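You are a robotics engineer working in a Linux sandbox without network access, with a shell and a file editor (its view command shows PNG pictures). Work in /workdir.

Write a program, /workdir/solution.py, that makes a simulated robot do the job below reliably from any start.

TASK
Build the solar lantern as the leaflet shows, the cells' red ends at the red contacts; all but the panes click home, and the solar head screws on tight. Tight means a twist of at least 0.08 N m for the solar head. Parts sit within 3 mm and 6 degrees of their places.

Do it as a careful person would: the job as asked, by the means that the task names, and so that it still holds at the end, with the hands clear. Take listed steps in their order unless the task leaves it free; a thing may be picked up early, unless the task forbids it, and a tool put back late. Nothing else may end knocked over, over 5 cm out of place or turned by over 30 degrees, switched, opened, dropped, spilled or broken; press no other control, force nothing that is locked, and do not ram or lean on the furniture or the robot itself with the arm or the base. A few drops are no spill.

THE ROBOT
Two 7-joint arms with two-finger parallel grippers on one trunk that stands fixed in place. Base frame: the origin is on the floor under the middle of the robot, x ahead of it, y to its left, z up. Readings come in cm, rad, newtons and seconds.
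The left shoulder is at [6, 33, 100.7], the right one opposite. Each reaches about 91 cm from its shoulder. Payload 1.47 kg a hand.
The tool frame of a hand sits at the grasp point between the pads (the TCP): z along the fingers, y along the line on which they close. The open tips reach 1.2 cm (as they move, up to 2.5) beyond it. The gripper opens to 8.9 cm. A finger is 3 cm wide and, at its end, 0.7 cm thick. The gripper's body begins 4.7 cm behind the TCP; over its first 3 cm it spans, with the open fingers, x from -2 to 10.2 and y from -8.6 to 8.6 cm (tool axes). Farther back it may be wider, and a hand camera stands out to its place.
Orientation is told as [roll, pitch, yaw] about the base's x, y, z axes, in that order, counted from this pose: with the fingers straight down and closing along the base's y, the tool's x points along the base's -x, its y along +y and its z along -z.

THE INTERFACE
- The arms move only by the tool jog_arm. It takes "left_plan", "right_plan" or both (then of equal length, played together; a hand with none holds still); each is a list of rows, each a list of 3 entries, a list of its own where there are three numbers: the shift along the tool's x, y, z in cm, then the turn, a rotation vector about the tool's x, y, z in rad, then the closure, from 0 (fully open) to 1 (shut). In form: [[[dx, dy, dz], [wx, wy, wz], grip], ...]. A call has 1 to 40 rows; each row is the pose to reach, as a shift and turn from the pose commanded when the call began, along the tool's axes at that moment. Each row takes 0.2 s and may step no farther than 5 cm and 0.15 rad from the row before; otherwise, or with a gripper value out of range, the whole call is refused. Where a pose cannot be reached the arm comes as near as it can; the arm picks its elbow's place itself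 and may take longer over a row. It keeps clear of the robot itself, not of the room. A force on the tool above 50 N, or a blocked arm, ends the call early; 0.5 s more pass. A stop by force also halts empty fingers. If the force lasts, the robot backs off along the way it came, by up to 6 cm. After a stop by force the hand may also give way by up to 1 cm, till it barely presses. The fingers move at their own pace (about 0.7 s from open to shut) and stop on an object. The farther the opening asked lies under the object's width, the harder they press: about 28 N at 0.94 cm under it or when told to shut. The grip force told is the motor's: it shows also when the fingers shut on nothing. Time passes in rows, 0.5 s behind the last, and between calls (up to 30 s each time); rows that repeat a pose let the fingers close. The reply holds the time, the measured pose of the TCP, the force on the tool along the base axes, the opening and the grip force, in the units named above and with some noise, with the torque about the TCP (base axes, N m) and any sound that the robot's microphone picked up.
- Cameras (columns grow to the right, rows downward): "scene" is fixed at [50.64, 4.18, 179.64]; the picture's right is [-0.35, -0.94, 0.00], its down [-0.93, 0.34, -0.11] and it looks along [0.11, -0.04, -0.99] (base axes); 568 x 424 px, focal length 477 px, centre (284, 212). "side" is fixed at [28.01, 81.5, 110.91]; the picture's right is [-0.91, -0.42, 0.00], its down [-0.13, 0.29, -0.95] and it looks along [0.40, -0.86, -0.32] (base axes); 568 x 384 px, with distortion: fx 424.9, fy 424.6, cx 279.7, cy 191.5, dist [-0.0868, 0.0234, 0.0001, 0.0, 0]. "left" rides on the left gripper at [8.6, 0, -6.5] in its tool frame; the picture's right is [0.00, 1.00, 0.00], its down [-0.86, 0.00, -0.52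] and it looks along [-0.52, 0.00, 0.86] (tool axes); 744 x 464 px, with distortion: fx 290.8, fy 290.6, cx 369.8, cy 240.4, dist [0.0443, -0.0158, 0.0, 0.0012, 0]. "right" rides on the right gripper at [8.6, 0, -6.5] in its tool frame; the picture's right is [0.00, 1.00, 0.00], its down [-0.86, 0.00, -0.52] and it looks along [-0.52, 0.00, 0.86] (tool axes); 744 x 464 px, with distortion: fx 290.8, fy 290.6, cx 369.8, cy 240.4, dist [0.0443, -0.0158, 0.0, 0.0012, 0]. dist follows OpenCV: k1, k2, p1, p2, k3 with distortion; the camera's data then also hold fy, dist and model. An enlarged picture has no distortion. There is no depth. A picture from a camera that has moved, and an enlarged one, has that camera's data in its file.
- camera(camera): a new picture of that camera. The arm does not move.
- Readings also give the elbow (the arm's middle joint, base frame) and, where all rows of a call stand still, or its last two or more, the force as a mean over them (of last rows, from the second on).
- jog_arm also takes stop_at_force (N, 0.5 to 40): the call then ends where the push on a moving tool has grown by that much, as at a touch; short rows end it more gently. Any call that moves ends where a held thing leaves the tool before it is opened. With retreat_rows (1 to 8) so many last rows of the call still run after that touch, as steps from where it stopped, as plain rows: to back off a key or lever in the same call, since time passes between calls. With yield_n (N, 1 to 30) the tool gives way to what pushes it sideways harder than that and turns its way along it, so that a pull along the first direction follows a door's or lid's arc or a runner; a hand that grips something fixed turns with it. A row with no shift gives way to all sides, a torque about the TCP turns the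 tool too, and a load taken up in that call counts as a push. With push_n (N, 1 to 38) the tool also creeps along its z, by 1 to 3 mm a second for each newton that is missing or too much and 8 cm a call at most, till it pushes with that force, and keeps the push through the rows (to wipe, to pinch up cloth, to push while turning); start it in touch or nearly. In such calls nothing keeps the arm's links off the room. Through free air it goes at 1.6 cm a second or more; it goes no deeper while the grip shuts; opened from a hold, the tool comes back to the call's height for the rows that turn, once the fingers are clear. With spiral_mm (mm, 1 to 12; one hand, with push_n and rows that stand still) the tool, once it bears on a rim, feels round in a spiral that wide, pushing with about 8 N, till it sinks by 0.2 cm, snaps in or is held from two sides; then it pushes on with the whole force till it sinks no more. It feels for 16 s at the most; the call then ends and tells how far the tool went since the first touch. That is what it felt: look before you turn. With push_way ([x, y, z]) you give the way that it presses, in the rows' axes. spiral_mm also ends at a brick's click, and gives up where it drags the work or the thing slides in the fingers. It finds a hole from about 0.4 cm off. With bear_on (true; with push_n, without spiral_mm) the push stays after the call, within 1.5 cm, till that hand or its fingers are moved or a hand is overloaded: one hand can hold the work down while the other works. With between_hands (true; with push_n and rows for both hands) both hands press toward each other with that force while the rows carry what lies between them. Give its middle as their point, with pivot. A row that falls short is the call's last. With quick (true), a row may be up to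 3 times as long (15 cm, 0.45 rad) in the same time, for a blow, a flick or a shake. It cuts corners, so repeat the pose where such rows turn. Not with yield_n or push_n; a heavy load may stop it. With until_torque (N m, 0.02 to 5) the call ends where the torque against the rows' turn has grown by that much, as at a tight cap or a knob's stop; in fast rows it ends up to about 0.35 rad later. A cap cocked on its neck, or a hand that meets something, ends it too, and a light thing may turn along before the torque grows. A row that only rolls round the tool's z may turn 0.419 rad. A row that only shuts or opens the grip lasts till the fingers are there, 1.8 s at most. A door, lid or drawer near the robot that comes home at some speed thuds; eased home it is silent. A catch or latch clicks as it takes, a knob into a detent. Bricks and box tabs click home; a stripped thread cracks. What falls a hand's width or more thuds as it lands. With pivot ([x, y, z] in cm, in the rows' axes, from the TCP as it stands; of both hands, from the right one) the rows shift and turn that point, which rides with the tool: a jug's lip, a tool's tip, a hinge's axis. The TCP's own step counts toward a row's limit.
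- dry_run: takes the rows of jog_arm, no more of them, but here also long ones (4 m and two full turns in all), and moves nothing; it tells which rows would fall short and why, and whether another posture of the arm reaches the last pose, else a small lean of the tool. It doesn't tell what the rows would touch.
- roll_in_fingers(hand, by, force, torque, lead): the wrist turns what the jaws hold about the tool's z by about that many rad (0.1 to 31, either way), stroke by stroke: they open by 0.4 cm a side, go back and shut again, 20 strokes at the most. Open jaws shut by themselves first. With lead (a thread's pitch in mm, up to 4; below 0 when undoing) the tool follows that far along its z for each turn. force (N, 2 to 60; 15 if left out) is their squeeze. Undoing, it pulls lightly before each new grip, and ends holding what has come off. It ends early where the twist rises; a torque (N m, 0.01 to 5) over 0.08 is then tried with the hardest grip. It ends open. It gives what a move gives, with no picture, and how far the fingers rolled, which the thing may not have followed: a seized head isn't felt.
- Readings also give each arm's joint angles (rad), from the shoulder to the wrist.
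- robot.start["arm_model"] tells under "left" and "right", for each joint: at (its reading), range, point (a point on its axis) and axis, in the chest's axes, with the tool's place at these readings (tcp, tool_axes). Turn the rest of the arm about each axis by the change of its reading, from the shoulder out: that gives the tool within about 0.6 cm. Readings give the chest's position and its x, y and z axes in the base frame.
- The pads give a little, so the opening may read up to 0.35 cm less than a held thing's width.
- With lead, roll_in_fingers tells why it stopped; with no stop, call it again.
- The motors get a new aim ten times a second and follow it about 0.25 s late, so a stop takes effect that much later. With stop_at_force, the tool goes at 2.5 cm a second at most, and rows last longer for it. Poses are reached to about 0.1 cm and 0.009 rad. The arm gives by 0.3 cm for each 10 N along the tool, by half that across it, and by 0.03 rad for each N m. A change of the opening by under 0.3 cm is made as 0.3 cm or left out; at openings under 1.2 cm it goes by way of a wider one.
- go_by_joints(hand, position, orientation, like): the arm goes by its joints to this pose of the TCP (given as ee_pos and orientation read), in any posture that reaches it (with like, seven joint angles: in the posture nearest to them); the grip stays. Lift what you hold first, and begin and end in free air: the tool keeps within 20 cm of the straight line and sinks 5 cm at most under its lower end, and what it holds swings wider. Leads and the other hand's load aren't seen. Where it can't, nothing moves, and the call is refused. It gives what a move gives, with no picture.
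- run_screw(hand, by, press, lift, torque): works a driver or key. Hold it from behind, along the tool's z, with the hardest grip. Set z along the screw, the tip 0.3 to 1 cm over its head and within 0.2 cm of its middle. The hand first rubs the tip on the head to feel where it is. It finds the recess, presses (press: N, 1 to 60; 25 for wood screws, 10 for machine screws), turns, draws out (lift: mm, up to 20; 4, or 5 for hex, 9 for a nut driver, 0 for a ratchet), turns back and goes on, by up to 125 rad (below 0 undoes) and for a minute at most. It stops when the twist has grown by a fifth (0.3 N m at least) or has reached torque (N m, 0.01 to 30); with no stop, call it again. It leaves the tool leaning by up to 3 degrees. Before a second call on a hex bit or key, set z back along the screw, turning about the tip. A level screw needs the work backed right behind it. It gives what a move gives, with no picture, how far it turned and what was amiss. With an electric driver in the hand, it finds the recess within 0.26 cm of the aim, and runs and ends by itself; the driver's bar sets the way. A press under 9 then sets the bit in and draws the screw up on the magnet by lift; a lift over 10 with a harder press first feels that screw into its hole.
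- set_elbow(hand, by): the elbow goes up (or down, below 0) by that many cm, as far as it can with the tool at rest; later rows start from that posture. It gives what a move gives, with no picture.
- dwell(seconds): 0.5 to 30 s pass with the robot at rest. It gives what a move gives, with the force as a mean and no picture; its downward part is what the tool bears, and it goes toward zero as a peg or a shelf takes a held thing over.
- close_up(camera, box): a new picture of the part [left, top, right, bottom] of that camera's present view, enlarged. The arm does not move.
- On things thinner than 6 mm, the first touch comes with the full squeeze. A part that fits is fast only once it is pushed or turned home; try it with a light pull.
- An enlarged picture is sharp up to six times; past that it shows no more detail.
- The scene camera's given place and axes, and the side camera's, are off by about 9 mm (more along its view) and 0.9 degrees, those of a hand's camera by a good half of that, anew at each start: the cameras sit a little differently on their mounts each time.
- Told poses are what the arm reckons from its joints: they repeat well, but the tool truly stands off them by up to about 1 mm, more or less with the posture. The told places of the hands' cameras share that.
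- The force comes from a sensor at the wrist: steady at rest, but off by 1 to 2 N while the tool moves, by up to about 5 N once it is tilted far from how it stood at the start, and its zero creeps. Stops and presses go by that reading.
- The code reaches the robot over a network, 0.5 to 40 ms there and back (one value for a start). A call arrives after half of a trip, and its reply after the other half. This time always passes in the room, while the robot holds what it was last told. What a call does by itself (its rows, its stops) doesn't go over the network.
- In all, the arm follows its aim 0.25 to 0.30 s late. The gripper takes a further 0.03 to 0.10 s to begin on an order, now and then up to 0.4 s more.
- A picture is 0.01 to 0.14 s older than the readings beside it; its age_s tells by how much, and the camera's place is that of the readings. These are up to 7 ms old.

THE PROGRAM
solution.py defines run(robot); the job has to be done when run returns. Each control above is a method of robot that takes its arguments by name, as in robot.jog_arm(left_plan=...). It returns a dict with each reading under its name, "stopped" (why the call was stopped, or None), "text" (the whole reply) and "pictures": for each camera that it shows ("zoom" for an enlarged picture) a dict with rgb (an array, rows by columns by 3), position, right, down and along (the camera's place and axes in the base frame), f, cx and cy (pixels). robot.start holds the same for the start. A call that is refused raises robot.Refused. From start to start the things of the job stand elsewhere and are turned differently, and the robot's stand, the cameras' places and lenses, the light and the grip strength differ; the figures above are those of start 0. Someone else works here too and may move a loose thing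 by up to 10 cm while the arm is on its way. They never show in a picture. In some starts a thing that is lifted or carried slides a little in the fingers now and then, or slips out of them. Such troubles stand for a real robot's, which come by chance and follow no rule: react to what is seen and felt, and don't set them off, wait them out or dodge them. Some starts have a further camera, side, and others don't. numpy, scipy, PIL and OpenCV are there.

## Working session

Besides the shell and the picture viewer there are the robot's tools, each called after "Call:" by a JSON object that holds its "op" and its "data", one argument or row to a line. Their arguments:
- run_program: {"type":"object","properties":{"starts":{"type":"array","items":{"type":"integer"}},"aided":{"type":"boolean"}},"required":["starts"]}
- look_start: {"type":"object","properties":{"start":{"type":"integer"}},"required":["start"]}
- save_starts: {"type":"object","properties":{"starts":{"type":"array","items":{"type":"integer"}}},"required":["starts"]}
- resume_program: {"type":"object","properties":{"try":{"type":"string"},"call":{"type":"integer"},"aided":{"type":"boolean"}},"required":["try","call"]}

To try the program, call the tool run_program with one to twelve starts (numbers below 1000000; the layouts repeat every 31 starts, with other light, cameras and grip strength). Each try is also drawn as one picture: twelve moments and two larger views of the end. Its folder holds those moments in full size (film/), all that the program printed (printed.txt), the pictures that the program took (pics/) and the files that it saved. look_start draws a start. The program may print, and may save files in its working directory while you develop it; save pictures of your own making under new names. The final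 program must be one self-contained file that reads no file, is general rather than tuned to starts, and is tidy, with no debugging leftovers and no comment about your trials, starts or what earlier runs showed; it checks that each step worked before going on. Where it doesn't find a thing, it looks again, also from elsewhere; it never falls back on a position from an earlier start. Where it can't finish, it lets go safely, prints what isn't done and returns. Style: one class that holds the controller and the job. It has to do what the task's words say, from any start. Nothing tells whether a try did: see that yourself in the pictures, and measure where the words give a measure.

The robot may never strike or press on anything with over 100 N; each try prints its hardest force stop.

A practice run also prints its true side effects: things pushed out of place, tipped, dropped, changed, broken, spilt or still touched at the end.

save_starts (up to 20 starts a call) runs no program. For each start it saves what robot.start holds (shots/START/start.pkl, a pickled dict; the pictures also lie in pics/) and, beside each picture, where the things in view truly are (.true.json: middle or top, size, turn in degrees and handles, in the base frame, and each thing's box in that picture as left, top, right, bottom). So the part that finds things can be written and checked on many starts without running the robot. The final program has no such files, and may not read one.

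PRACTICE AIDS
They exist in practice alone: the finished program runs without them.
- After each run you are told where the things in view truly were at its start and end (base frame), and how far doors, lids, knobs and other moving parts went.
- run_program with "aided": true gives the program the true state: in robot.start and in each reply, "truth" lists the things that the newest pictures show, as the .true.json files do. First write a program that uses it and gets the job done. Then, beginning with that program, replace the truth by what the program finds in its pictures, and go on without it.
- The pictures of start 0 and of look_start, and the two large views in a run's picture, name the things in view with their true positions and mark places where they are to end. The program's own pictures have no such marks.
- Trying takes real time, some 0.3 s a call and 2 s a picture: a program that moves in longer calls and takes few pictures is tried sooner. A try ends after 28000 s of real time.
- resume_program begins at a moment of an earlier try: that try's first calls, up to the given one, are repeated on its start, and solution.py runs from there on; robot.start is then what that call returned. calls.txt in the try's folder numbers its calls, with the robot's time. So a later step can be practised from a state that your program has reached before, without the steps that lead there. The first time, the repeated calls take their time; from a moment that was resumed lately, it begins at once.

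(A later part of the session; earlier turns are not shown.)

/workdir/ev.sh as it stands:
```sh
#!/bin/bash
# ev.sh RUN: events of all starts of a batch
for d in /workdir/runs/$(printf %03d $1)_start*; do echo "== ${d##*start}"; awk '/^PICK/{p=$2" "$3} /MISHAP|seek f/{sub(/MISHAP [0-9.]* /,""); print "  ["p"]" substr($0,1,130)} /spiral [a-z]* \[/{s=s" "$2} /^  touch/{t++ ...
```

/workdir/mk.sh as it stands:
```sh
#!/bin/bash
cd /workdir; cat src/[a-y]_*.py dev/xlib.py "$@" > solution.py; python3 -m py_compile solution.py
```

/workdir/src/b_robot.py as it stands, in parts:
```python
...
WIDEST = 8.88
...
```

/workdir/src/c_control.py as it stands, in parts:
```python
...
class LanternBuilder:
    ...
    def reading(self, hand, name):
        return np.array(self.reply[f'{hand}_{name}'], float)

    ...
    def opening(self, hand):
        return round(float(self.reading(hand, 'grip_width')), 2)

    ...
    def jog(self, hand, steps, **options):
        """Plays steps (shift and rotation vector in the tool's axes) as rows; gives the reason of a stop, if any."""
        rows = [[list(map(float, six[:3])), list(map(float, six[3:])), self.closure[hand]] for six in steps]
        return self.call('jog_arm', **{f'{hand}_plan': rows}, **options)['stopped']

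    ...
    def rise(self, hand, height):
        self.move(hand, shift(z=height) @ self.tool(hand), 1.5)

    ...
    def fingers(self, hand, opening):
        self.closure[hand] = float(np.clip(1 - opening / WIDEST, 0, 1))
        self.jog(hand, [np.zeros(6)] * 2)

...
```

```bash
cd /workdir && N=6 ./ev.sh 41 | grep -v "touches 14 spirals $" | cut -c1-170; grep -h " roll " runs/041_*/log.txt | cut -c1-520 | head -5; for d in runs/041_* runs/039_*; do grep -A6 " roll " $d/log.txt | grep -o "rolled: [-0-9.]*\|fit base.*\|fit solar.*" | tr '\n' ' '; echo; done
```

```text
== 197
== 198
== 199
== 200
  [base right]  the base is not where it was
  [base right]  seek found [75.22 -6.13 75.73] [-0.  0.  1.]  None
== 201
  touches 15 spirals  candle
== 202
  touches 15 spirals 
== 203
== 205
  [pane right]  stopped in row 4 (right hand): the held thing left the tool; the commanded pose is now the measured one
  [pane right]  seek found [ 63.27 -29.49  79.44] [-0.02 -0.05  1.  ] stowed None
  [roof left]  stopped in row 4 (left hand): the held thing left the tool; the commanded pose is now the measured one
  [roof left]  seek found [67.74 24.24 76.92] [-0. -0.  1.]  None
== 206
  touches 15 spirals 
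== 207
== 208
  [pane right]  stopped in row 4 (right hand): the held thing left the tool; the commanded pose is now the measured one
  [pane right]  seek found [ 56.37 -19.73  79.41] [-0.01 -0.05  1.  ] stowed None
== 209
    348 758s roll l [54.91  1.03 94.63] F [-0.3  0.6 -0.2] w 6.72 g 0.0 j3 0.24 {'by': 14, 'lead': 4.0, 'force': 30, 'torque': 0.15} ['fingers rolled: 9.652', 'strokes: 6', 'stopped: the twist at the wrist rose to the torque asked for']
    336 717s roll l [52.31 -9.36 94.72] F [ 0.6  0.6 -0.3] w 6.75 g 0.1 j3 0.25 {'by': 14, 'lead': 4.0, 'force': 30, 'torque': 0.15} ['fingers rolled: 9.669', 'strokes: 6', 'stopped: the twist at the wrist rose to the torque asked for']
    365 758s roll l [58.55 -5.81 94.85] F [ 0.6 -0.3 -1. ] w 6.6 g 0.0 j3 0.23 {'by': 14, 'lead': 4.0, 'force': 30, 'torque': 0.15} ['fingers rolled: 9.303', 'strokes: 6', 'stopped: the twist at the wrist rose to the torque asked for']
    381 799s roll l [58.13 -2.95 94.61] F [-0.8 -0.7  0.1] w 6.63 g 0.1 j3 0.21 {'by': 14, 'lead': 4.0, 'force': 30, 'torque': 0.15} ['fingers rolled: 9.233', 'strokes: 6', 'stopped: the twist at the wrist rose to the torque asked for']
    365 768s roll l [57.38 -0.44 94.65] F [-0.1 -0.6 -0.8] w 6.72 g 0.1 j3 0.2 {'by': 14, 'lead': 4.0, 'force': 30, 'torque': 0.15} ['fingers rolled: 9.442', 'strokes: 6', 'stopped: the twist at the wrist rose to the torque asked for']
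rolled: 9.652 fit base [88] [ 0.2   0.23  0.02  0.   -0.   -0.31] 0.82 fit solar head [88] [-0.   -0.01 -0.04  0.    0.   -0.  ] 0.93 
rolled: 9.669 fit base [83] [ 0.08  0.13  0.05  0.    0.   -0.28] 0.88 fit solar head [83] [ 0.   -0.03 -0.03  0.    0.   -0.  ] 0.93 
rolled: 9.303 fit base [85] [ 0.21 -0.38 -0.04  0.    0.   -0.38] 0.56 fit solar head [85] [-0.54  0.51 -0.03  0.    0.    0.  ] 0.91 
rolled: 9.233 fit base [91] [-0.2  -0.64 -0.03  0.   -0.   -0.35] 0.59 fit solar head [91] [-0.61  0.58 -0.07 -0.    0.    0.  ] 0.97 
rolled: 9.442 fit base [85] [ 0.37 -0.22  0.04  0.    0.   -0.23] 0.87 fit solar head [85] [-0.01 -0.01 -0.05 -0.   -0.   -0.  ] 0.94 
rolled: 9.128 fit base [90] [-0.01 -0.02  0.02  0.    0.   -0.19] 0.83 fit solar head [90] [-0.    0.01 -0.05  0.    0.   -0.  ] 0.87 
rolled: 9.128 fit base [93] [ 0.03  0.19 -0.03  0.   -0.   -0.22] 0.84 fit solar head [93] [-0.03  0.01 -0.06 -0.   -0.    0.  ] 0.88 
rolled: 9.146 fit base [101] [ 0.19  0.24 -0.    0.    0.   -0.31] 0.92 fit solar head [101] [-0.04  0.02 -0.07  0.    0.   -0.  ] 0.93 
rolled: 9.32 fit base [87] [ 0.26 -0.14 -0.02 -0.   -0.   -0.31] 0.91 fit solar head [87] [-0.04  0.01 -0.08 -0.    0.   -0.  ] 0.91 
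rolled: 9.32 fit base [90] [-0.12 -0.09 -0.   -0.    0.   -0.3 ] 0.83 fit solar head [90] [-0.07  0.02 -0.09 -0.   -0.    0.  ] 0.89 
rolled: 9.582 fit base [91] [ 0.06 -0.18 -0.02 -0.    0.   -0.26] 0.89 fit solar head [91] [ 0.    0.01 -0.05 -0.   -0.    0.  ] 0.92 
rolled: 9.128 fit base [89] [ 0.07  0.    0.01  0.   -0.   -0.18] 0.9 fit solar head [89] [-0.03  0.03 -0.08 -0.    0.   -0.  ] 0.94 
rolled: 9.477 fit base [97] [-0.19  0.06  0.02 -0.    0.   -0.23] 0.91 fit solar head [97] [-0.   -0.   -0.05  0.   -0.    0.  ] 0.91 
rolled: 9.303 fit base [90] [-0.3  -0.21 -0.01  0.    0.   -0.28] 0.82 fit solar head [90] [-0.05 -0.01 -0.09  0.   -0.    0.  ] 0.94 
rolled: 9.128 fit base [95] [ 0.03 -0.13  0.08 -0.   -0.   -0.18] 0.83 fit solar head [95] [-0.01  0.01 -0.05  0.    0.   -0.  ] 0.92 
rolled: 9.303 fit base [102] [-0.08 -0.07  0.01 -0.    0.   -0.29] 0.88 fit solar head [102] [-0.03 -0.02 -0.07 -0.    0.    0.  ] 0.93 
rolled: 8.727 fit base [89] [ 0.08 -0.14 -0.    0.    0.01 -0.19] 0.69 fit solar head [89] [-0.02 -0.   -0.03  0.   -0.    0.  ] 0.87 
rolled: 9.128 fit base [87] [-0.02 -0.04  0.    0.    0.   -0.19] 0.84 fit solar head [87] [-0.05  0.02 -0.09  0.    0.   -0.  ] 0.92 
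rolled: 9.128 fit base [86] [ 0.03  0.08  0.02 -0.    0.   -0.19] 0.78 fit solar head [86] [ 0.01 -0.01 -0.02  0.    0.   -0.  ] 0.89 
rolled: 9.128 fit base [93] [ 0.22  0.09  0.01  0.   -0.   -0.2 ] 0.86 fit solar head [93] [-0.04 -0.01 -0.07 -0.    0.    0.  ] 0.93 
rolled: 8.535 fit base [94] [-0.16 -0.09 -0.    0.    0.01 -0.1 ] 0.92 fit solar head [94] [ 0.   -0.01 -0.03  0.   -0.   -0.  ] 0.83 

rolled: 9.111 fit base [80] [ 0.06  0.12 -0.04 -0.    0.   -0.18] 0.8 fit solar head [80] [-0.01  0.   -0.04  0.    0.    0.  ] 0.91 
rolled: 9.338 fit base [105] [-0.07 -0.05  0.02 -0.    0.   -0.29] 0.82 fit solar head [105] [-0.04  0.   -0.07  0.   -0.   -0.  ] 0.9 
```

```bash
cd /workdir && sed -n 346,350p runs/041_start197/calls.txt; cat > dev/r6.py <<'E'
def job(s):
    h = 'left'; s.active = h
    def tq(): return float(s.reading(h, 'ft_torque')[2]), float(s.reading(h, 'ft_force')[2])
    s.closure[h] = 1 - s.opening(h) / WIDEST
    s.jog(h, [np.zeros(6)] * 3); print('open', tq())
    s.fingers(h, 0); s.jog(h, [np.zeros(6)] * 3); print('shut', tq(), s.opening(h))
    for way, n in ((1, 10), (-1, 22)):
        out = []
        for k in range(n):
            s.jog(h, [np.array([0, 0, 0, 0, 0, way * 0.025])] * 3); out.append(tq())
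        print(way, np.array(out).T.round(3).tolist())
    s.fingers(h, 7); s.rise(h, 4)
E
./mk.sh dev/r6.py
```

```text
346 704.4 s close_up
347 709.7 s jog_arm
348 757.7 s roll_in_fingers
349 758.9 s jog_arm
350 760.3 s jog_arm
```

Call:
{"op": "resume_program", "data": {
  "try": "041_start197",
  "call": 347
}}

```text
start 197: the program ran to its end; ended at 755 s after 37 calls; force stops 0; side effects: none; picture: runs/042_start197/film.png
truly, at the start (base frame, cm): lantern base middle [54.9, 0.8, 75.8], turned 55.0 degrees; lantern pane middle [59.3, -19.9, 79.6], turned -5.0 degrees; lantern pane middle [58.9, -24.2, 79.6], turned -5.0 degrees; lantern pane middle [58.5, -28.6, 79.6], turned -5.0 degrees; lantern pane middle [58.2, -33.0, 79.6], turned -5.0 degrees; rechargeable cell middle [37.9, 12.3, 75.2], turned -91.0 degrees; rechargeable cell middle [42.1, 12.2, 75.2], turned -91.0 degrees; battery cover middle [40.7, -0.8, 74.9], turned -89.0 degrees; electric candle middle [38.7, -10.0, 75.7], turned -97.0 degrees; corner post middle [42.9, -24.7, 80.6], turned -119.0 degrees; corner post middle [40.6, -28.9, 80.6], turned -119.0 degrees; corner post middle [38.2, -33.1, 80.6], turned -119.0 degrees; corner post middle [35.9, -37.3, 80.6], turned -119.0 degrees; lantern roof middle [57.8, 24.7, 77.0], turned -115.0 degrees; solar head middle [41.5, 25.6, 75.1], turned -18.0 degrees; post holder middle [39.4, -31.0, 75.1], turned -119.0 degrees
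truly, at the end (base frame, cm): lantern base middle [55.0, 0.8, 75.8], turned 55.0 degrees; lantern pane middle [58.8, -1.8, 82.7], turned 55.0 degrees; lantern pane middle [57.6, 4.6, 82.7], turned -34.0 degrees; lantern pane middle [52.3, -2.9, 82.7], turned -35.0 degrees; lantern pane middle [51.2, 3.4, 82.7], turned 55.0 degrees; rechargeable cell middle [56.3, -0.1, 76.3], turned 55.0 degrees; rechargeable cell middle [53.7, 1.7, 76.3], turned 55.0 degrees; battery cover middle [55.0, 0.8, 78.2], turned -125.0 degrees; electric candle middle [55.0, 0.8, 81.1], turned -102.0 degrees; corner post middle [61.4, 2.0, 82.1], turned -125.0 degrees; corner post middle [56.2, -5.6, 82.1], turned -124.0 degrees; corner post middle [53.8, 7.2, 82.1], turned -125.0 degrees; corner post middle [48.6, -0.3, 82.1], turned -35.0 degrees; lantern roof middle [55.0, 0.8, 90.1], turned -125.0 degrees; solar head middle [55.0, 0.8, 93.6], turned -27.0 degrees; leaflet middle [78.9, 6.4, 87.3], turned -92.0 degrees
open (0.02, 0.3)
shut (0.01, 0.4) 5.31
1 [[0.03, 0.02, 0.03, 0.01, 0.01, 0.01, 0.0, 0.01, 0.02, 0.01], [0.3, 0.1, 0.3, 0.0, 0.2, 0.5, 0.0, -0.1, -0.1, 0.0]]
-1 [[-0.01, 0.0, 0.01, 0.0, 0.0, -0.01, 0.0, 0.01, 0.0, 0.02, 0.0, -0.01, -0.02, -0.02, -0.02, -0.01, -0.01, -0.01, -0.01, -0.01, -0.02, 0.0], [0.0, -0.2, -0.2, -0.2, -0.1, -0.2, 0.2, -0.2, -0.3, 0.0, 0.2, 2.4, 2.3, 2.6, 2.3, 2.5, 2.8, 2.1, 2.4, 2.4, 2.6, 2.4]]
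```

Call:
{"op": "resume_program", "data": {
  "try": "041_start197",
  "call": 348
}}

```text
start 197: the program ran to its end; ended at 802 s after 37 calls; force stops 0; side effects: none; picture: runs/043_start197/film.png
truly, at the start (base frame, cm): lantern base middle [54.9, 0.8, 75.8], turned 55.0 degrees; lantern pane middle [59.3, -19.9, 79.6], turned -5.0 degrees; lantern pane middle [58.9, -24.2, 79.6], turned -5.0 degrees; lantern pane middle [58.5, -28.6, 79.6], turned -5.0 degrees; lantern pane middle [58.2, -33.0, 79.6], turned -5.0 degrees; rechargeable cell middle [37.9, 12.3, 75.2], turned -91.0 degrees; rechargeable cell middle [42.1, 12.2, 75.2], turned -91.0 degrees; battery cover middle [40.7, -0.8, 74.9], turned -89.0 degrees; electric candle middle [38.7, -10.0, 75.7], turned -97.0 degrees; corner post middle [42.9, -24.7, 80.6], turned -119.0 degrees; corner post middle [40.6, -28.9, 80.6], turned -119.0 degrees; corner post middle [38.2, -33.1, 80.6], turned -119.0 degrees; corner post middle [35.9, -37.3, 80.6], turned -119.0 degrees; lantern roof middle [57.8, 24.7, 77.0], turned -115.0 degrees; solar head middle [41.5, 25.6, 75.1], turned -18.0 degrees; post holder middle [39.4, -31.0, 75.1], turned -119.0 degrees
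truly, at the end (base frame, cm): lantern base middle [55.0, 1.0, 75.8], turned 25.0 degrees; lantern pane middle [56.9, -3.2, 82.7], turned 25.0 degrees; lantern pane middle [59.1, 3.0, 82.7], turned -65.0 degrees; lantern pane middle [50.8, -0.8, 82.7], turned -65.0 degrees; lantern pane middle [53.0, 5.2, 82.7], turned 25.0 degrees; battery cover middle [55.0, 1.0, 78.2], turned -155.0 degrees; electric candle middle [55.0, 1.0, 81.1], turned -132.0 degrees; corner post middle [61.1, -1.2, 82.1], turned -155.0 degrees; corner post middle [52.7, -5.1, 82.1], turned -155.0 degrees; corner post middle [57.2, 7.1, 82.1], turned -155.0 degrees; corner post middle [48.8, 3.3, 82.1], turned -65.0 degrees; lantern roof middle [55.0, 1.0, 90.1], turned -155.0 degrees; solar head middle [55.0, 1.0, 93.1], turned 137.0 degrees; leaflet middle [78.9, 6.4, 87.3], turned -92.0 degrees; cell rest middle [39.7, 12.3, 74.4], turned -92.0 degrees; pane holder middle [58.8, -26.2, 75.2], turned -95.0 degrees
open (0.0, -0.2)
shut (0.01, -0.1) 5.27
1 [[0.4, 0.28, 0.29, 0.4, 0.33, 0.28, 0.34, 0.08, 0.37, 0.29], [-0.2, -0.2, -0.1, -0.4, -0.1, -0.4, -0.1, 0.0, 0.0, -0.4]]
-1 [[-0.15, -0.15, -0.12, -0.13, -0.14, -0.13, -0.12, -0.1, -0.1, -0.09, -0.07, -0.07, -0.08, -0.08, -0.06, -0.04, -0.04, -0.04, -0.03, -0.01, 0.0, -0.01], [-0.3, -0.3, -0.2, -0.1, -0.2, -0.4, -0.3, -0.2, -0.2, -0.3, -0.3, -0.1, -0.1, 0.0, -0.4, 0.0, -0.1, -0.2, -0.3, -0.5, -0.2, -0.5]]
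```

```bash
cd /workdir && cat final.sh && cat mk.sh && tail -80 src/f_job.py
```

```text
#!/bin/bash
cd /workdir
cat src/[a-y]_*.py | grep -v "^ *self\.note(" | python3 -c "
import sys
s=sys.stdin.read().replace('    def note(self, *a): pass\n\n','')
print(s+'\n\ndef run(robot):\n    LanternBuilder(robot).build()')" > solution.py
python3 -m py_compile solution.py; python3 -m pyflakes solution.py 2>/dev/null; wc solution.py; awk 'length>150' solution.py | wc -l
#!/bin/bash
cd /workdir; cat src/[a-y]_*.py dev/xlib.py "$@" > solution.py; python3 -m py_compile solution.py
            self.pick(plan)
            self.set_down(plan)

    def fit_part(self, kind, seats):
        """Builds in one part of a kind, on the farthest free seat that it can be taken to, by way of the table if need be.

        A part in the hand goes first, then one that has fallen on the lantern, then one that has left its fixture.
        """
        filled = [thing.seat for thing in self.lantern() if thing.kind is kind]
        free = [seat for seat in seats if all(np.linalg.norm((seat - other)[:2, 3]) > 1 for other in filled)]
        free = [self.seats(kind, seat) for seat in sorted(free, key=lambda seat: -(self.base.pose @ seat)[0, 3])]
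        loose = sorted((thing for thing in self.things if thing.kind is kind and thing.seat is None), key=lambda thing: -thing.pose[1, 3])
        loose = [self.load] if self.load else [thing for thing in loose if self.in_lantern(thing, thing.pose)] or loose
        for group in ([thing for thing in loose if thing.stowed == stowed] for stowed in (False, True)):
            plan = self.first_plan(group, free)
            if plan is None and group and (aside := self.detour(group[0], sum(free, []))):
                self.pick(aside)
                self.set_down(aside)
                plan = self.first_plan(group[:1], free)
            if plan:
                self.pick(plan)
                return self.insert(plan)
        raise Mishap(f'the {kind.name} lies so that it cannot be taken to its place')

    def recover(self, attempt):
        """After a mishap: lifts the hand clear, sees whether it still holds its part, and finds what has gone astray."""
        if self.active and self.tool(self.active)[2, 3] < self.table + 25:
            self.rise(self.active, 3)
        if self.load:
            with contextlib.suppress(Mishap):
                self.confirm_load([self.look_at_load()])
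        if self.lost:
            self.seek(self.lost)
            self.lost = None
        elif attempt > 1 and not self.unknown:
            self.review()

    def persist(self, action, *arguments):
        """Does a step of the job, recovering from mishaps and beginning it anew a few times."""
        for attempt in range(ATTEMPTS):
            try:
                if attempt:
                    self.recover(attempt)
                return action(*arguments)
            except Mishap as mishap:
                self.note('MISHAP', self.reply['clock'], mishap)
                if attempt == ATTEMPTS - 1:
                    raise

    def note(self, *a): pass

    def withdraw(self):
        """Lays down what the hand still holds, and takes both hands clear."""
        if self.load:
            with contextlib.suppress(Mishap):
                self.lay_aside(self.load)
        if self.load:
            self.put_down()
        for hand in HANDS:
            try:
                self.park(hand)
            except Mishap:
                self.glide(hand, shift(z=8) @ self.tool(hand))

    def build(self):
        """Does the whole job, or as much of it as can be done, and says what is left."""
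        left = [kind for kind, seats in STEPS for _ in seats]
        try:
            self.persist(self.survey)
            self.persist(self.feel_table)
            self.persist(self.prepare_site)
            for kind, seats in STEPS:
                for _ in seats:
                    self.persist(self.fit_part, kind, seats)
                    left.remove(kind)
            print('The lantern is built.')
        except Mishap as mishap:
            print(f'Stopped: {mishap}. Not built in: {", ".join(kind.name for kind in left)}.')
        with contextlib.suppress(Mishap):
            self.withdraw()
```

```bash
cd /workdir && ./final.sh && sed -n 1,420p solution.py
```

```text
 1734 11645 94437 solution.py
0
"""Builds the solar lantern: cells, cover, candle, posts, panes, roof, solar head.

Lengths are in cm and angles in rad; a pose is a 4 x 4 matrix. Each part has a wire model that is
fitted to the edges in the hand cameras' pictures: before it is taken, while it is held and once it is in place.
"""
import contextlib
import dataclasses
import functools
import itertools
import math
import re
from types import SimpleNamespace

import cv2
import numpy as np
from scipy import ndimage, optimize, spatial
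from scipy.spatial.transform import Rotation

PI = math.pi
CUBE = np.array(list(itertools.product((-1, 1), repeat=3)))


# ------------------------------------------------------------------ poses

def shift(x=0.0, y=0.0, z=0.0):
    pose = np.eye(4)
    pose[:3, 3] = x, y, z
    return pose


def turn(x=0.0, y=0.0, z=0.0):
    pose = np.eye(4)
    pose[:3, :3] = cv2.Rodrigues(np.array([x, y, z], float))[0]
    return pose


def step(six):
    """The pose of a shift and a rotation vector."""
    return shift(*six[:3]) @ turn(*six[3:])


def six_of(pose):
    return np.r_[pose[:3, 3], Rotation.from_matrix(pose[:3, :3]).as_rotvec()]


def inverse(pose):
    return np.linalg.inv(pose)


def carry(pose, points):
    return np.asarray(points, float) @ pose[:3, :3].T + pose[:3, 3]


def heading(pose, axis=0):
    return math.atan2(pose[1, axis], pose[0, axis])


def lean(tool):
    """How far the tool is from pointing straight down."""
    return math.acos(np.clip(-tool[2, 2], -1, 1))


def wrap(angle, period=2 * PI):
    return (angle + period / 2) % period - period / 2


def unit(vectors):
    return vectors / np.maximum(np.linalg.norm(vectors, axis=-1, keepdims=True), 1e-9)


# ------------------------------------------------------------------ wire models

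def block(rings, x=0.0, y=0.0):
    """Corners of a convex solid with rectangular rings (half x, half y, z) round (x, y)."""
    return np.array([(x + i * a, y + j * b, z) for a, b, z in rings for i, j in ((1, 1), (-1, 1), (-1, -1), (1, -1))])


def box(half_x, half_y, bottom, top, x=0.0, y=0.0):
    return block([(half_x, half_y, bottom), (half_x, half_y, top)], x, y)


def lathe(rings, sides=40):
    """Corners of a convex solid with round rings (radius, z)."""
    angles = np.arange(sides) * 2 * PI / sides
    return np.array([(r * math.cos(a), r * math.sin(a), z) for r, z in rings for a in angles])


def planes_of(corners):
    planes = spatial.ConvexHull(corners).equations
    return planes[np.unique(planes.round(4) + 0.0, axis=0, return_index=True)[1]]


def inside(solids, points, margin=0.0):
    hit = np.zeros(len(points), bool)
    for planes in solids:
        hit |= (points @ planes[:, :3].T + planes[:, 3]).max(1) < margin
    return hit


def wire_model(solids, lines=(), clear=(), spacing=0.2):
    """Points along the edges of a union of convex solids, along lines drawn on it and round its clear solids.

    Each edge point is a row: place, direction, and the normals of the two faces that meet there.
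    """
    hulls = [planes_of(corners) for corners in solids]

    def along(start, end, first, second):
        count = max(1, round(np.linalg.norm(end - start) / spacing))
        return [np.r_[start + (end - start) * (k + 0.5) / count, unit(end - start), first, second] for k in range(count)]

    rows = []
    for corners in [*solids, *clear]:
        planes = planes_of(corners)
        touching = np.abs(corners @ planes[:, :3].T + planes[:, 3]) < 1e-4
        for i, j in np.argwhere(np.triu(touching.T.astype(int) @ touching, 1) >= 2):
            ends = corners[touching[:, i] & touching[:, j]]
            rows += along(ends[0], ends[-1], planes[i, :3], planes[j, :3])
    rows = np.array(rows)
    across = np.cross(rows[:, 3:6], rows[:, 6:9])
    filled = sum(inside(hulls, rows[:, :3] + 0.02 * (math.cos(a) * rows[:, 6:9] + math.sin(a) * across), 1e-5).astype(int)
                 for a in (np.arange(16) + 0.5) * PI / 8)
    rounded = (rows[:, 6:9] * rows[:, 9:12]).sum(1) > 0.985
    keep = (filled < 16) & ((filled != 8) | rounded)
    drawn = [row for loop in lines for a, b in zip(loop[:-1], loop[1:]) for row in along(a, b, np.zeros(3), np.zeros(3))]
    return SimpleNamespace(edges=np.vstack([rows[keep]] + drawn), rounded=np.r_[rounded[keep], np.zeros(len(drawn), bool)],
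                           solids=hulls, pieces=list(solids), corners=np.vstack([*solids, *clear]))


def assembled(members):
    """One wire model of several, each with its pose."""
    edges = [np.hstack([carry(pose, model.edges[:, :3])] + [model.edges[:, k:k + 3] @ pose[:3, :3].T for k in (3, 6, 9)])
             for model, pose in members]
    return SimpleNamespace(edges=np.vstack(edges), rounded=np.concatenate([model.rounded for model, _ in members]),
                           solids=[planes @ inverse(pose) for model, pose in members for planes in model.solids],
                           pieces=[carry(pose, piece) for model, pose in members for piece in model.pieces],
                           corners=np.vstack([carry(pose, model.corners) for model, pose in members]))


def closed(points):
    return np.vstack([points, points[:1]])


def hidden(solids, points, eye):
    """Which points lie behind the solids, seen from the eye."""
    covered = np.zeros(len(points), bool)
    start = points + 0.04 * unit(eye - points)
    for planes in solids:
        near = start @ planes[:, :3].T + planes[:, 3] + 0.004
        far = planes[:, :3] @ eye + planes[:, 3] + 0.004
        with np.errstate(divide='ignore', invalid='ignore'):
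            crossing = near / (near - far)
        enters = np.where(near > 0, np.where(far > 0, 2.0, crossing), 0.0).max(1)
        leaves = np.where((near <= 0) & (far > 0), crossing, 1.0).min(1)
        covered |= enters < leaves
    return covered


# ------------------------------------------------------------------ fitting a model to a picture

def project(view, points):
    """Pixels and depths of points in the base frame."""
    local = carry(inverse(view.pose), points)
    depth = np.maximum(local[..., 2], 0.5)
    return view.centre + view.focal * local[..., :2] / depth[..., None], depth


def on_level(view, pixels, z):
    """Where the rays through the pixels meet a level plane."""
    slopes = (np.asarray(pixels, float) - view.centre) / view.focal
    rays = np.concatenate([slopes, np.ones_like(slopes[..., :1])], -1) @ view.pose[:3, :3].T
    return view.pose[:3, 3] + rays * (z - view.pose[2, 3]) / np.minimum(rays[..., 2:], -1e-3)


def seen_edges(view, model, pose, blockers=()):
    """The edge points of the model that the picture shows; blockers are pairs of solids and their pose."""
    eye = carry(inverse(pose), view.pose[:3, 3])
    edges = model.edges
    first, second = (((eye - edges[:, :3]) * edges[:, k:k + 3]).sum(1) >= 0 for k in (6, 9))
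    edges = edges[np.where(model.rounded, first != second, first | second)]
    pixels, depth = project(view, carry(pose, edges[:, :3]))
    edges = edges[(pixels > 3).all(1) & (pixels < np.array(view.image.shape[1::-1]) - 4).all(1) & (depth > 1)]
    for solids, place in [(model.solids, pose), *blockers]:
        back = inverse(place)
        edges = edges[~hidden(solids, carry(back @ pose, edges[:, :3]), carry(back, view.pose[:3, 3]))]
    return edges


def edge_profiles(view, edges, pose, reach):
    """For each edge point: the contrast across the edge, within reach pixels of it, how far a small step of the
    model moves the edge there, and the pixels to a cm."""
    pixels, depth = project(view, carry(pose, edges[:, :3]))
    tangent = unit(project(view, carry(pose, edges[:, :3] + 0.01 * edges[:, 3:6]))[0] - pixels)
    normal = tangent[:, ::-1] * (1, -1)
    slopes = np.stack([((project(view, carry(pose @ step(e * 1e-4), edges[:, :3]))[0] - pixels) * normal).sum(1) / 1e-4
                       for e in np.eye(6)], 1)
    grid = (pixels[:, None] + np.arange(-reach - 1, reach + 2)[:, None] * normal[:, None]).astype(np.float32)
    colours = sum(cv2.remap(view.image, grid + (k * tangent[:, None]).astype(np.float32), None, cv2.INTER_LINEAR,
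                            borderMode=cv2.BORDER_REPLICATE) for k in (-3, -1.5, 0, 1.5, 3)) / 5
    change = np.sqrt(((colours[:, 2:] - colours[:, :-2]) ** 2).mean(2))
    level = colours[:, 1:-1].mean(2)
    return change, 1.5 + 0.035 * level, slopes, view.focal / depth


def rough_fit(view, model, pose, spread, blockers=()):
    """The pose within the spread (a step in the model's axes) under whose edges the picture has most contrast."""
    spread = np.asarray(spread, float)
    trials = np.random.default_rng(0).uniform(-1, 1, (2500, 6))
    trials[0] = 0
    for share in (1.0, 0.4, 0.16):
        edges = seen_edges(view, model, pose, blockers)
        if len(edges) < 12:
            break
        edges = edges[::1 + len(edges) // 500]
        slopes = edge_profiles(view, edges, pose, 1)[2]
        span = np.abs(slopes) @ spread * share
        reach = int(min(np.percentile(span, 90), 150)) + 3
        change, faint, slopes, _ = edge_profiles(view, edges, pose, reach)
        strength = change ** 2 / (change ** 2 + (1.5 * faint) ** 2)
        blur = max(1.0, np.median(span) / 14)
        strength = ndimage.gaussian_filter1d(ndimage.maximum_filter1d(strength, 2 * int(blur) - 1, axis=1), blur, axis=1)
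        offsets = np.clip(np.rint(trials * spread * share @ slopes.T).astype(int) + reach, 0, 2 * reach)
        scores = strength[np.arange(len(edges)), offsets].mean(1)
        pose = pose @ step(trials[scores.argmax()] * spread * share)
    return pose


def edge_errors(view, edges, pose, tolerance):
    """How far (pixels) the picture's edge lies from each edge point, with weights, slopes and pixels to a cm."""
    scale = view.focal / project(view, carry(pose, edges[:, :3]))[1]
    width = np.maximum(tolerance * scale, 0.9)
    reach = int(2.5 * width.max()) + 2
    change, faint, slopes, scale = edge_profiles(view, edges, pose, reach)
    left, middle, right = change[:, :-2], change[:, 1:-1], change[:, 2:]
    clear = middle ** 2 / (middle ** 2 + faint[:, 1:-1] ** 2)
    place = np.arange(1 - reach, reach) + 0.5 * (right - left) / np.maximum(2 * middle - left - right, 1e-3)
    merit = np.where((middle > left) & (middle >= right), clear ** 2 * np.exp(-0.5 * (place / width[:, None]) ** 2), 0)
    rows, best = np.arange(len(edges)), merit.argmax(1)
    return np.where(merit[rows, best] > 0, place[rows, best], 0), merit[rows, best], slopes, scale


def fine_fit(views, model, pose, prior, sigma, blockers=()):
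    """Least squares on the edges in some pictures, with a prior pose and its sigmas in the model's axes.

    Gives the pose and the share of the model's visible edges that the pictures bear out.
    """
    stiffness = 1 / np.asarray(sigma, float) ** 2
    support = 0.0
    for k, tolerance in enumerate((0.1, 0.07, 0.05, 0.035, 0.025, 0.02, 0.02, 0.02)):
        if k % 3 == 0:
            shown = [seen_edges(view, model, pose, [*blockers, *view.blockers]) for view in views]
        parts = [edge_errors(view, edges, pose, tolerance) for view, edges in zip(views, shown) if len(edges)]
        if sum(len(part[0]) for part in parts) < 12:
            return pose, 0.0
        errors, merit, slopes, scale = (np.concatenate(column) for column in zip(*parts))
        weights = merit / (1.5 ** 2 + (0.04 * scale) ** 2)
        normal = (slopes.T * weights) @ slopes + np.diag(stiffness)
        pose = pose @ step(np.linalg.solve(normal, (slopes.T * weights) @ errors + stiffness * six_of(inverse(pose) @ prior)))
        support = float((merit > 0.3).mean())
    return pose, support


def refit(views, model, pose, frame, spread, blockers=()):
    """The pose of a model that may have moved by the spread (a step in the frame's axes), and its support."""
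    local = inverse(frame) @ pose
    model = assembled([(model, local)])
    near, near_support = fine_fit(views, model, frame, frame, spread, blockers)
    rough = rough_fit(views[-1], model, frame, spread, [*blockers, *views[-1].blockers])
    far, far_support = fine_fit(views, model, rough, frame, spread, blockers)
    return (far @ local, far_support) if far_support > near_support + 0.02 else (near @ local, near_support)


# ------------------------------------------------------------------ clearance

def cuboid(x, y, z):
    """A box between the given limits, as the matrix that maps the cube from -1 to 1 onto it."""
    limits = np.array([x, y, z], float)
    return shift(*limits.mean(1)) @ np.diag([*np.ptp(limits, axis=1) / 2, 1])


def bounds(boxes):
    half = np.abs(boxes[..., :3, :3]).sum(-1)
    return boxes[..., :3, 3] - half, boxes[..., :3, 3] + half


def clearance(first, second, most=3.0):
    """The narrowest gap between two sets of boxes; below 0 where they overlap."""
    (low, high), (other_low, other_high) = bounds(first), bounds(second)
    i, j = np.nonzero((np.maximum(low[:, None] - other_high, other_low - high[:, None]) < most).all(2))
    if not len(i):
        return most
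    sides = np.concatenate([first[i, :3, :3], second[j, :3, :3]], 2).transpose(0, 2, 1)
    ways = unit(np.concatenate([sides, np.cross(sides[:, :3, None], sides[:, None, 3:]).reshape(-1, 9, 3) + 1e-6], 1))
    apart = np.abs(ways @ (first[i, :3, 3:] - second[j, :3, 3:]))[..., 0] - np.abs(ways @ sides.transpose(0, 2, 1)).sum(2)
    return min(float(apart.max(1).min()), most)


def distance_from(boxes, spots):
    """How far each spot (x, y) is from the nearest of the boxes, seen from above."""
    nearest = np.full(len(spots), np.inf)
    for each in boxes:
        sides = each[:2, :3]
        first = unit(sides[:, np.linalg.norm(sides, axis=0).argmax()])
        ways = np.array([first, first[::-1] * (1, -1)])
        beyond = np.abs((spots - each[:2, 3]) @ ways.T) - np.abs(ways @ sides).sum(1)
        nearest = np.minimum(nearest, np.linalg.norm(np.maximum(beyond, 0), axis=1))
    return nearest


# ------------------------------------------------------------------ the parts

DECK = 3.6
UPRIGHT = np.eye(4)
LYING = turn(y=PI / 2)


def base_model():
    """The base: its foot on z = 0, the red contacts on +x."""
    solids = [block([(6.4, 6.4, 0), (6.4, 6.4, 0.78), (5.68, 5.68, 1.24)]), box(3.83, 3.83, 0, 1.6)]
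    for k in range(4):
        solids += [carry(turn(z=k * PI / 2), wall) for wall in (box(0.885, 4.05, 0, DECK, 4.715), box(0.225, 5.6, 0, DECK, 5.375))]
    for side in (1, -1):
        solids.append(box(0.205, 3.83, 1.6, 3.27, side * 3.625))
        for bay in (1.6, -1.6):
            solids.append(box(0.36, 0.66, 1.6, 2.8, side * 2.98, bay))
            solids += [box(0.19, 0.15, 1.6, 2.32, side * 2.1, bay + y) for y in (0.9, -0.9)]
    return wire_model(solids)


def post_model():
    """A tenon, and on it a core with four ribs that leave grooves for the panes."""
    solids = [block([(0.36, 0.36, 0), (0.5, 0.5, 0.25), (0.5, 0.5, 1.6)]),
              block([(0.4, 0.4, 1.6), (0.4, 0.4, 11.78), (0.28, 0.28, 12.1)])]
    solids += [block([(0.295, 0.295, 1.6), (0.295, 0.295, 11.77), (0.16, 0.16, 12.09)], x, y)
               for x in (0.505, -0.505) for y in (0.505, -0.505)]
    return wire_model(solids)


def pane_model():
    """Dark bars in a clear sheet."""
    bars = [box(3.68, 0.17, low, high) for low, high in ((0.3, 0.8), (4.95, 5.25), (9.4, 9.9))] + [box(0.15, 0.17, 0.8, 9.4)]
    return wire_model(bars, clear=[block([(3.84, 0.15, 0), (4.1, 0.15, 0.26), (4.1, 0.15, 9.94), (3.84, 0.15, 10.2)])])


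def fixture_model(half_x, half_y, height, slots, slot_size):
    """A wooden block with slots in its top."""
    return wire_model([box(half_x, half_y, 0, height)], [closed(block([(*slot_size, height + 0.002)], *slot[:2, 3])) for slot in slots])


def pinch(z, width, ways, deep, tilt, y=0.0, first=0.0, cost=0.0, floor=0.25, drop=0.0, slide=0.0):
    """A way to hold a part: the point between the pads and the part's width there.

    It can be taken in so many directions round its z, from the first on. The tips go deep past that point, but keep
    floor over the table. At the seat the tool may lean by tilt, and it lets go drop over it.
    A smooth part may sink between the pads by slide and still be held.
    """
    return SimpleNamespace(point=(0, y, z), width=width, angles=first + np.arange(ways) * 2 * PI / ways, deep=deep, tilt=tilt,
                           cost=cost, floor=floor, drop=drop, slide=slide)


def describe(name, model, colour, turns, marks=(), rests=(UPRIGHT,), slots=(), **handling):
    """A kind of thing.

    It looks the same after so many turns about its z (0: it is round). marks are a colour and the solid that has it;
    rests are the ways that it lies on a table, the usual one first. A fixture holds parts in its slots. A part has
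    pinches; it waits lead over its seat, and bears snap over it before it clicks home.
    """
    return SimpleNamespace(name=name, model=model, colour=colour, turns=turns, rests=rests, slots=slots,
                           box=cuboid(*np.c_[model.corners.min(0), model.corners.max(0)]),
                           marks=[(mark, planes_of(solid)) for mark, solid in marks], **handling)


BY_FACES = pinch(8.7, 0.34, 2, 1.4, 0.45, slide=2.4)
BY_EDGES = [pinch(z, 8.2, 2, 0.22, 1.6, first=PI / 2, cost=5, floor=-0.08, drop=4.0) for z in (1.0, 5.1, 9.2)]
BASE = describe('base', base_model(), 'dark', 4, [('other', box(3.8, 3.8, 0, 4))],
                pinches=[pinch(2.9, 1.77, 2, 1.0, 0.8, y) for y in (4.715, -4.715)])
CELL = describe('cell', wire_model([lathe([(0.65, -2.5), (0.7, -2.45), (0.7, 2.35), (0.65, 2.4)])], lines=[closed(lathe([(0.702, 1.2)]))]),
                'green', 0, [('red', box(1, 1, 1.2, 3))], [LYING], pinches=[pinch(0, 1.4, 2, 0.42, 0.1)], lead=2.8, snap=0.5)
COVER = describe('battery cover', wire_model([block([(3.65, 3.65, 0), (3.75, 3.75, 0.1), (3.75, 3.75, 0.3)]),
                                              lathe([(1.1, 0.3), (1.1, 1.75), (0.95, 1.9)])]), 'white', 4,
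                 pinches=[pinch(1.2, 2.2, 16, 0.65, 0.3)], lead=1.4, snap=0.25)
CANDLE = describe('candle', wire_model([lathe([(1.7, 0), (1.7, 4.8), (1.5, 5.0)]), lathe([(0.19, 5.0), (0.55, 5.7), (0.1, 7.1)])]),
                  'white', 0, [('warm', box(1, 1, 5.05, 8))], [LYING, UPRIGHT],
                  pinches=[pinch(3.0, 3.4, 32, 1.4, 0.85)] + [pinch(z, 3.4, 32, 0.7, 0.85, cost=3) for z in (1.2, 3.8)], lead=2.5, snap=1.0)
POST = describe('post', post_model(), 'dark', 4, rests=[LYING], lead=2.3, snap=0.7,
                pinches=[pinch(z, 1.6, 4, 1.2, 0.85, cost=10.6 - z) for z in (10.6, 8.0, 5.5, 3.0)] +
                [pinch(12.0, 1.6, 4, 0.5, 0.85, cost=8), pinch(0.3, 1.0, 4, 0.5, -1, cost=9)])
PANE = describe('pane', pane_model(), 'dark', 2, rests=[turn(x=PI / 2)], pinches=[BY_FACES, *BY_EDGES], lead=13.2, snap=0)
ROOF = describe('roof', wire_model([block([(6, 6, 0), (6, 6, 1.25), (2.3, 2.3, 3.8)]), lathe([(2, 3.8), (2, 5.83), (1.85, 6)])]),
                'dark', 4, pinches=[pinch(5.0, 4.0, 12, 0.9, 0.2)], lead=1.9, snap=0.6)
HEAD = describe('solar head', wire_model([lathe([(2.7, 0), (2.7, 2), (2.5, 2.2)])]), 'warm', 0, [('blue', lathe([(1.9, 1.5), (1.9, 3)]))],
                pinches=[pinch(1.2, 5.4, 16, 0.85, 0.0)], lead=2.7, snap=0.9)
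REST = describe('cell rest', wire_model([box(3.6, 4.2, 0, 0.8)]), 'warm', 2, [('any', box(2.8, 3.1, 0, 1))])
POST_SLOTS = [shift(x, 0, 0.6) for x in (-7.2, -2.4, 2.4, 7.2)]
PANE_SLOTS = [shift(0, y, 0.5) for y in (-6.6, -2.2, 2.2, 6.6)]
HOLDER = describe('post holder', fixture_model(10, 2.8, 2.2, POST_SLOTS, (0.57, 0.57)), 'warm', 2, slots=POST_SLOTS, holds=POST)
RACK = describe('pane rack', fixture_model(5.45, 8.91, 2.57, PANE_SLOTS, (4.24, 0.22)), 'warm', 2, slots=PANE_SLOTS, holds=PANE)

PASSED = {'cell': ('base', 'cell'), 'candle': ('battery cover',), 'solar head': ('roof',)}
STEPS = [(CELL, [shift(0, y, 2.3) @ LYING for y in (1.6, -1.6)]),
         (COVER, [shift(z=3.28)]),
         (CANDLE, [shift(z=3.58)]),
         (POST, [turn(z=k * PI / 2) @ shift(4.6, 4.6, 2.0) for k in range(4)]),
         (PANE, [turn(z=k * PI / 2) @ shift(0, 4.6, DECK) for k in range(4)]),
         (ROOF, [shift(z=13.1)]),
         (HEAD, [shift(z=17.9)])]


# ------------------------------------------------------------------ the hand

HANDS = ('left', 'right')
OTHER = {'left': 'right', 'right': 'left'}
DOWN = np.diag([-1.0, 1.0, -1.0, 1.0])
MOUNT = shift(8.64, 0, -6.5) @ turn(y=-0.5434) @ turn(z=PI / 2)
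PARK = {hand: shift(37, y, 113) @ turn(z=PI) @ DOWN for hand, y in zip(HANDS, (45, -34))}
WORKSPACE = ((28, -55), (98, 52))
TILTS = (0, 0.1, -0.1, 0.2, -0.2, 0.3, -0.3, 0.45, -0.45, 0.6, -0.6, 0.785, -0.785)
WIDEST = 8.88
HOVER = 4.0
RELEASE = 0.6
CARRYING_PACE = 1.8
```

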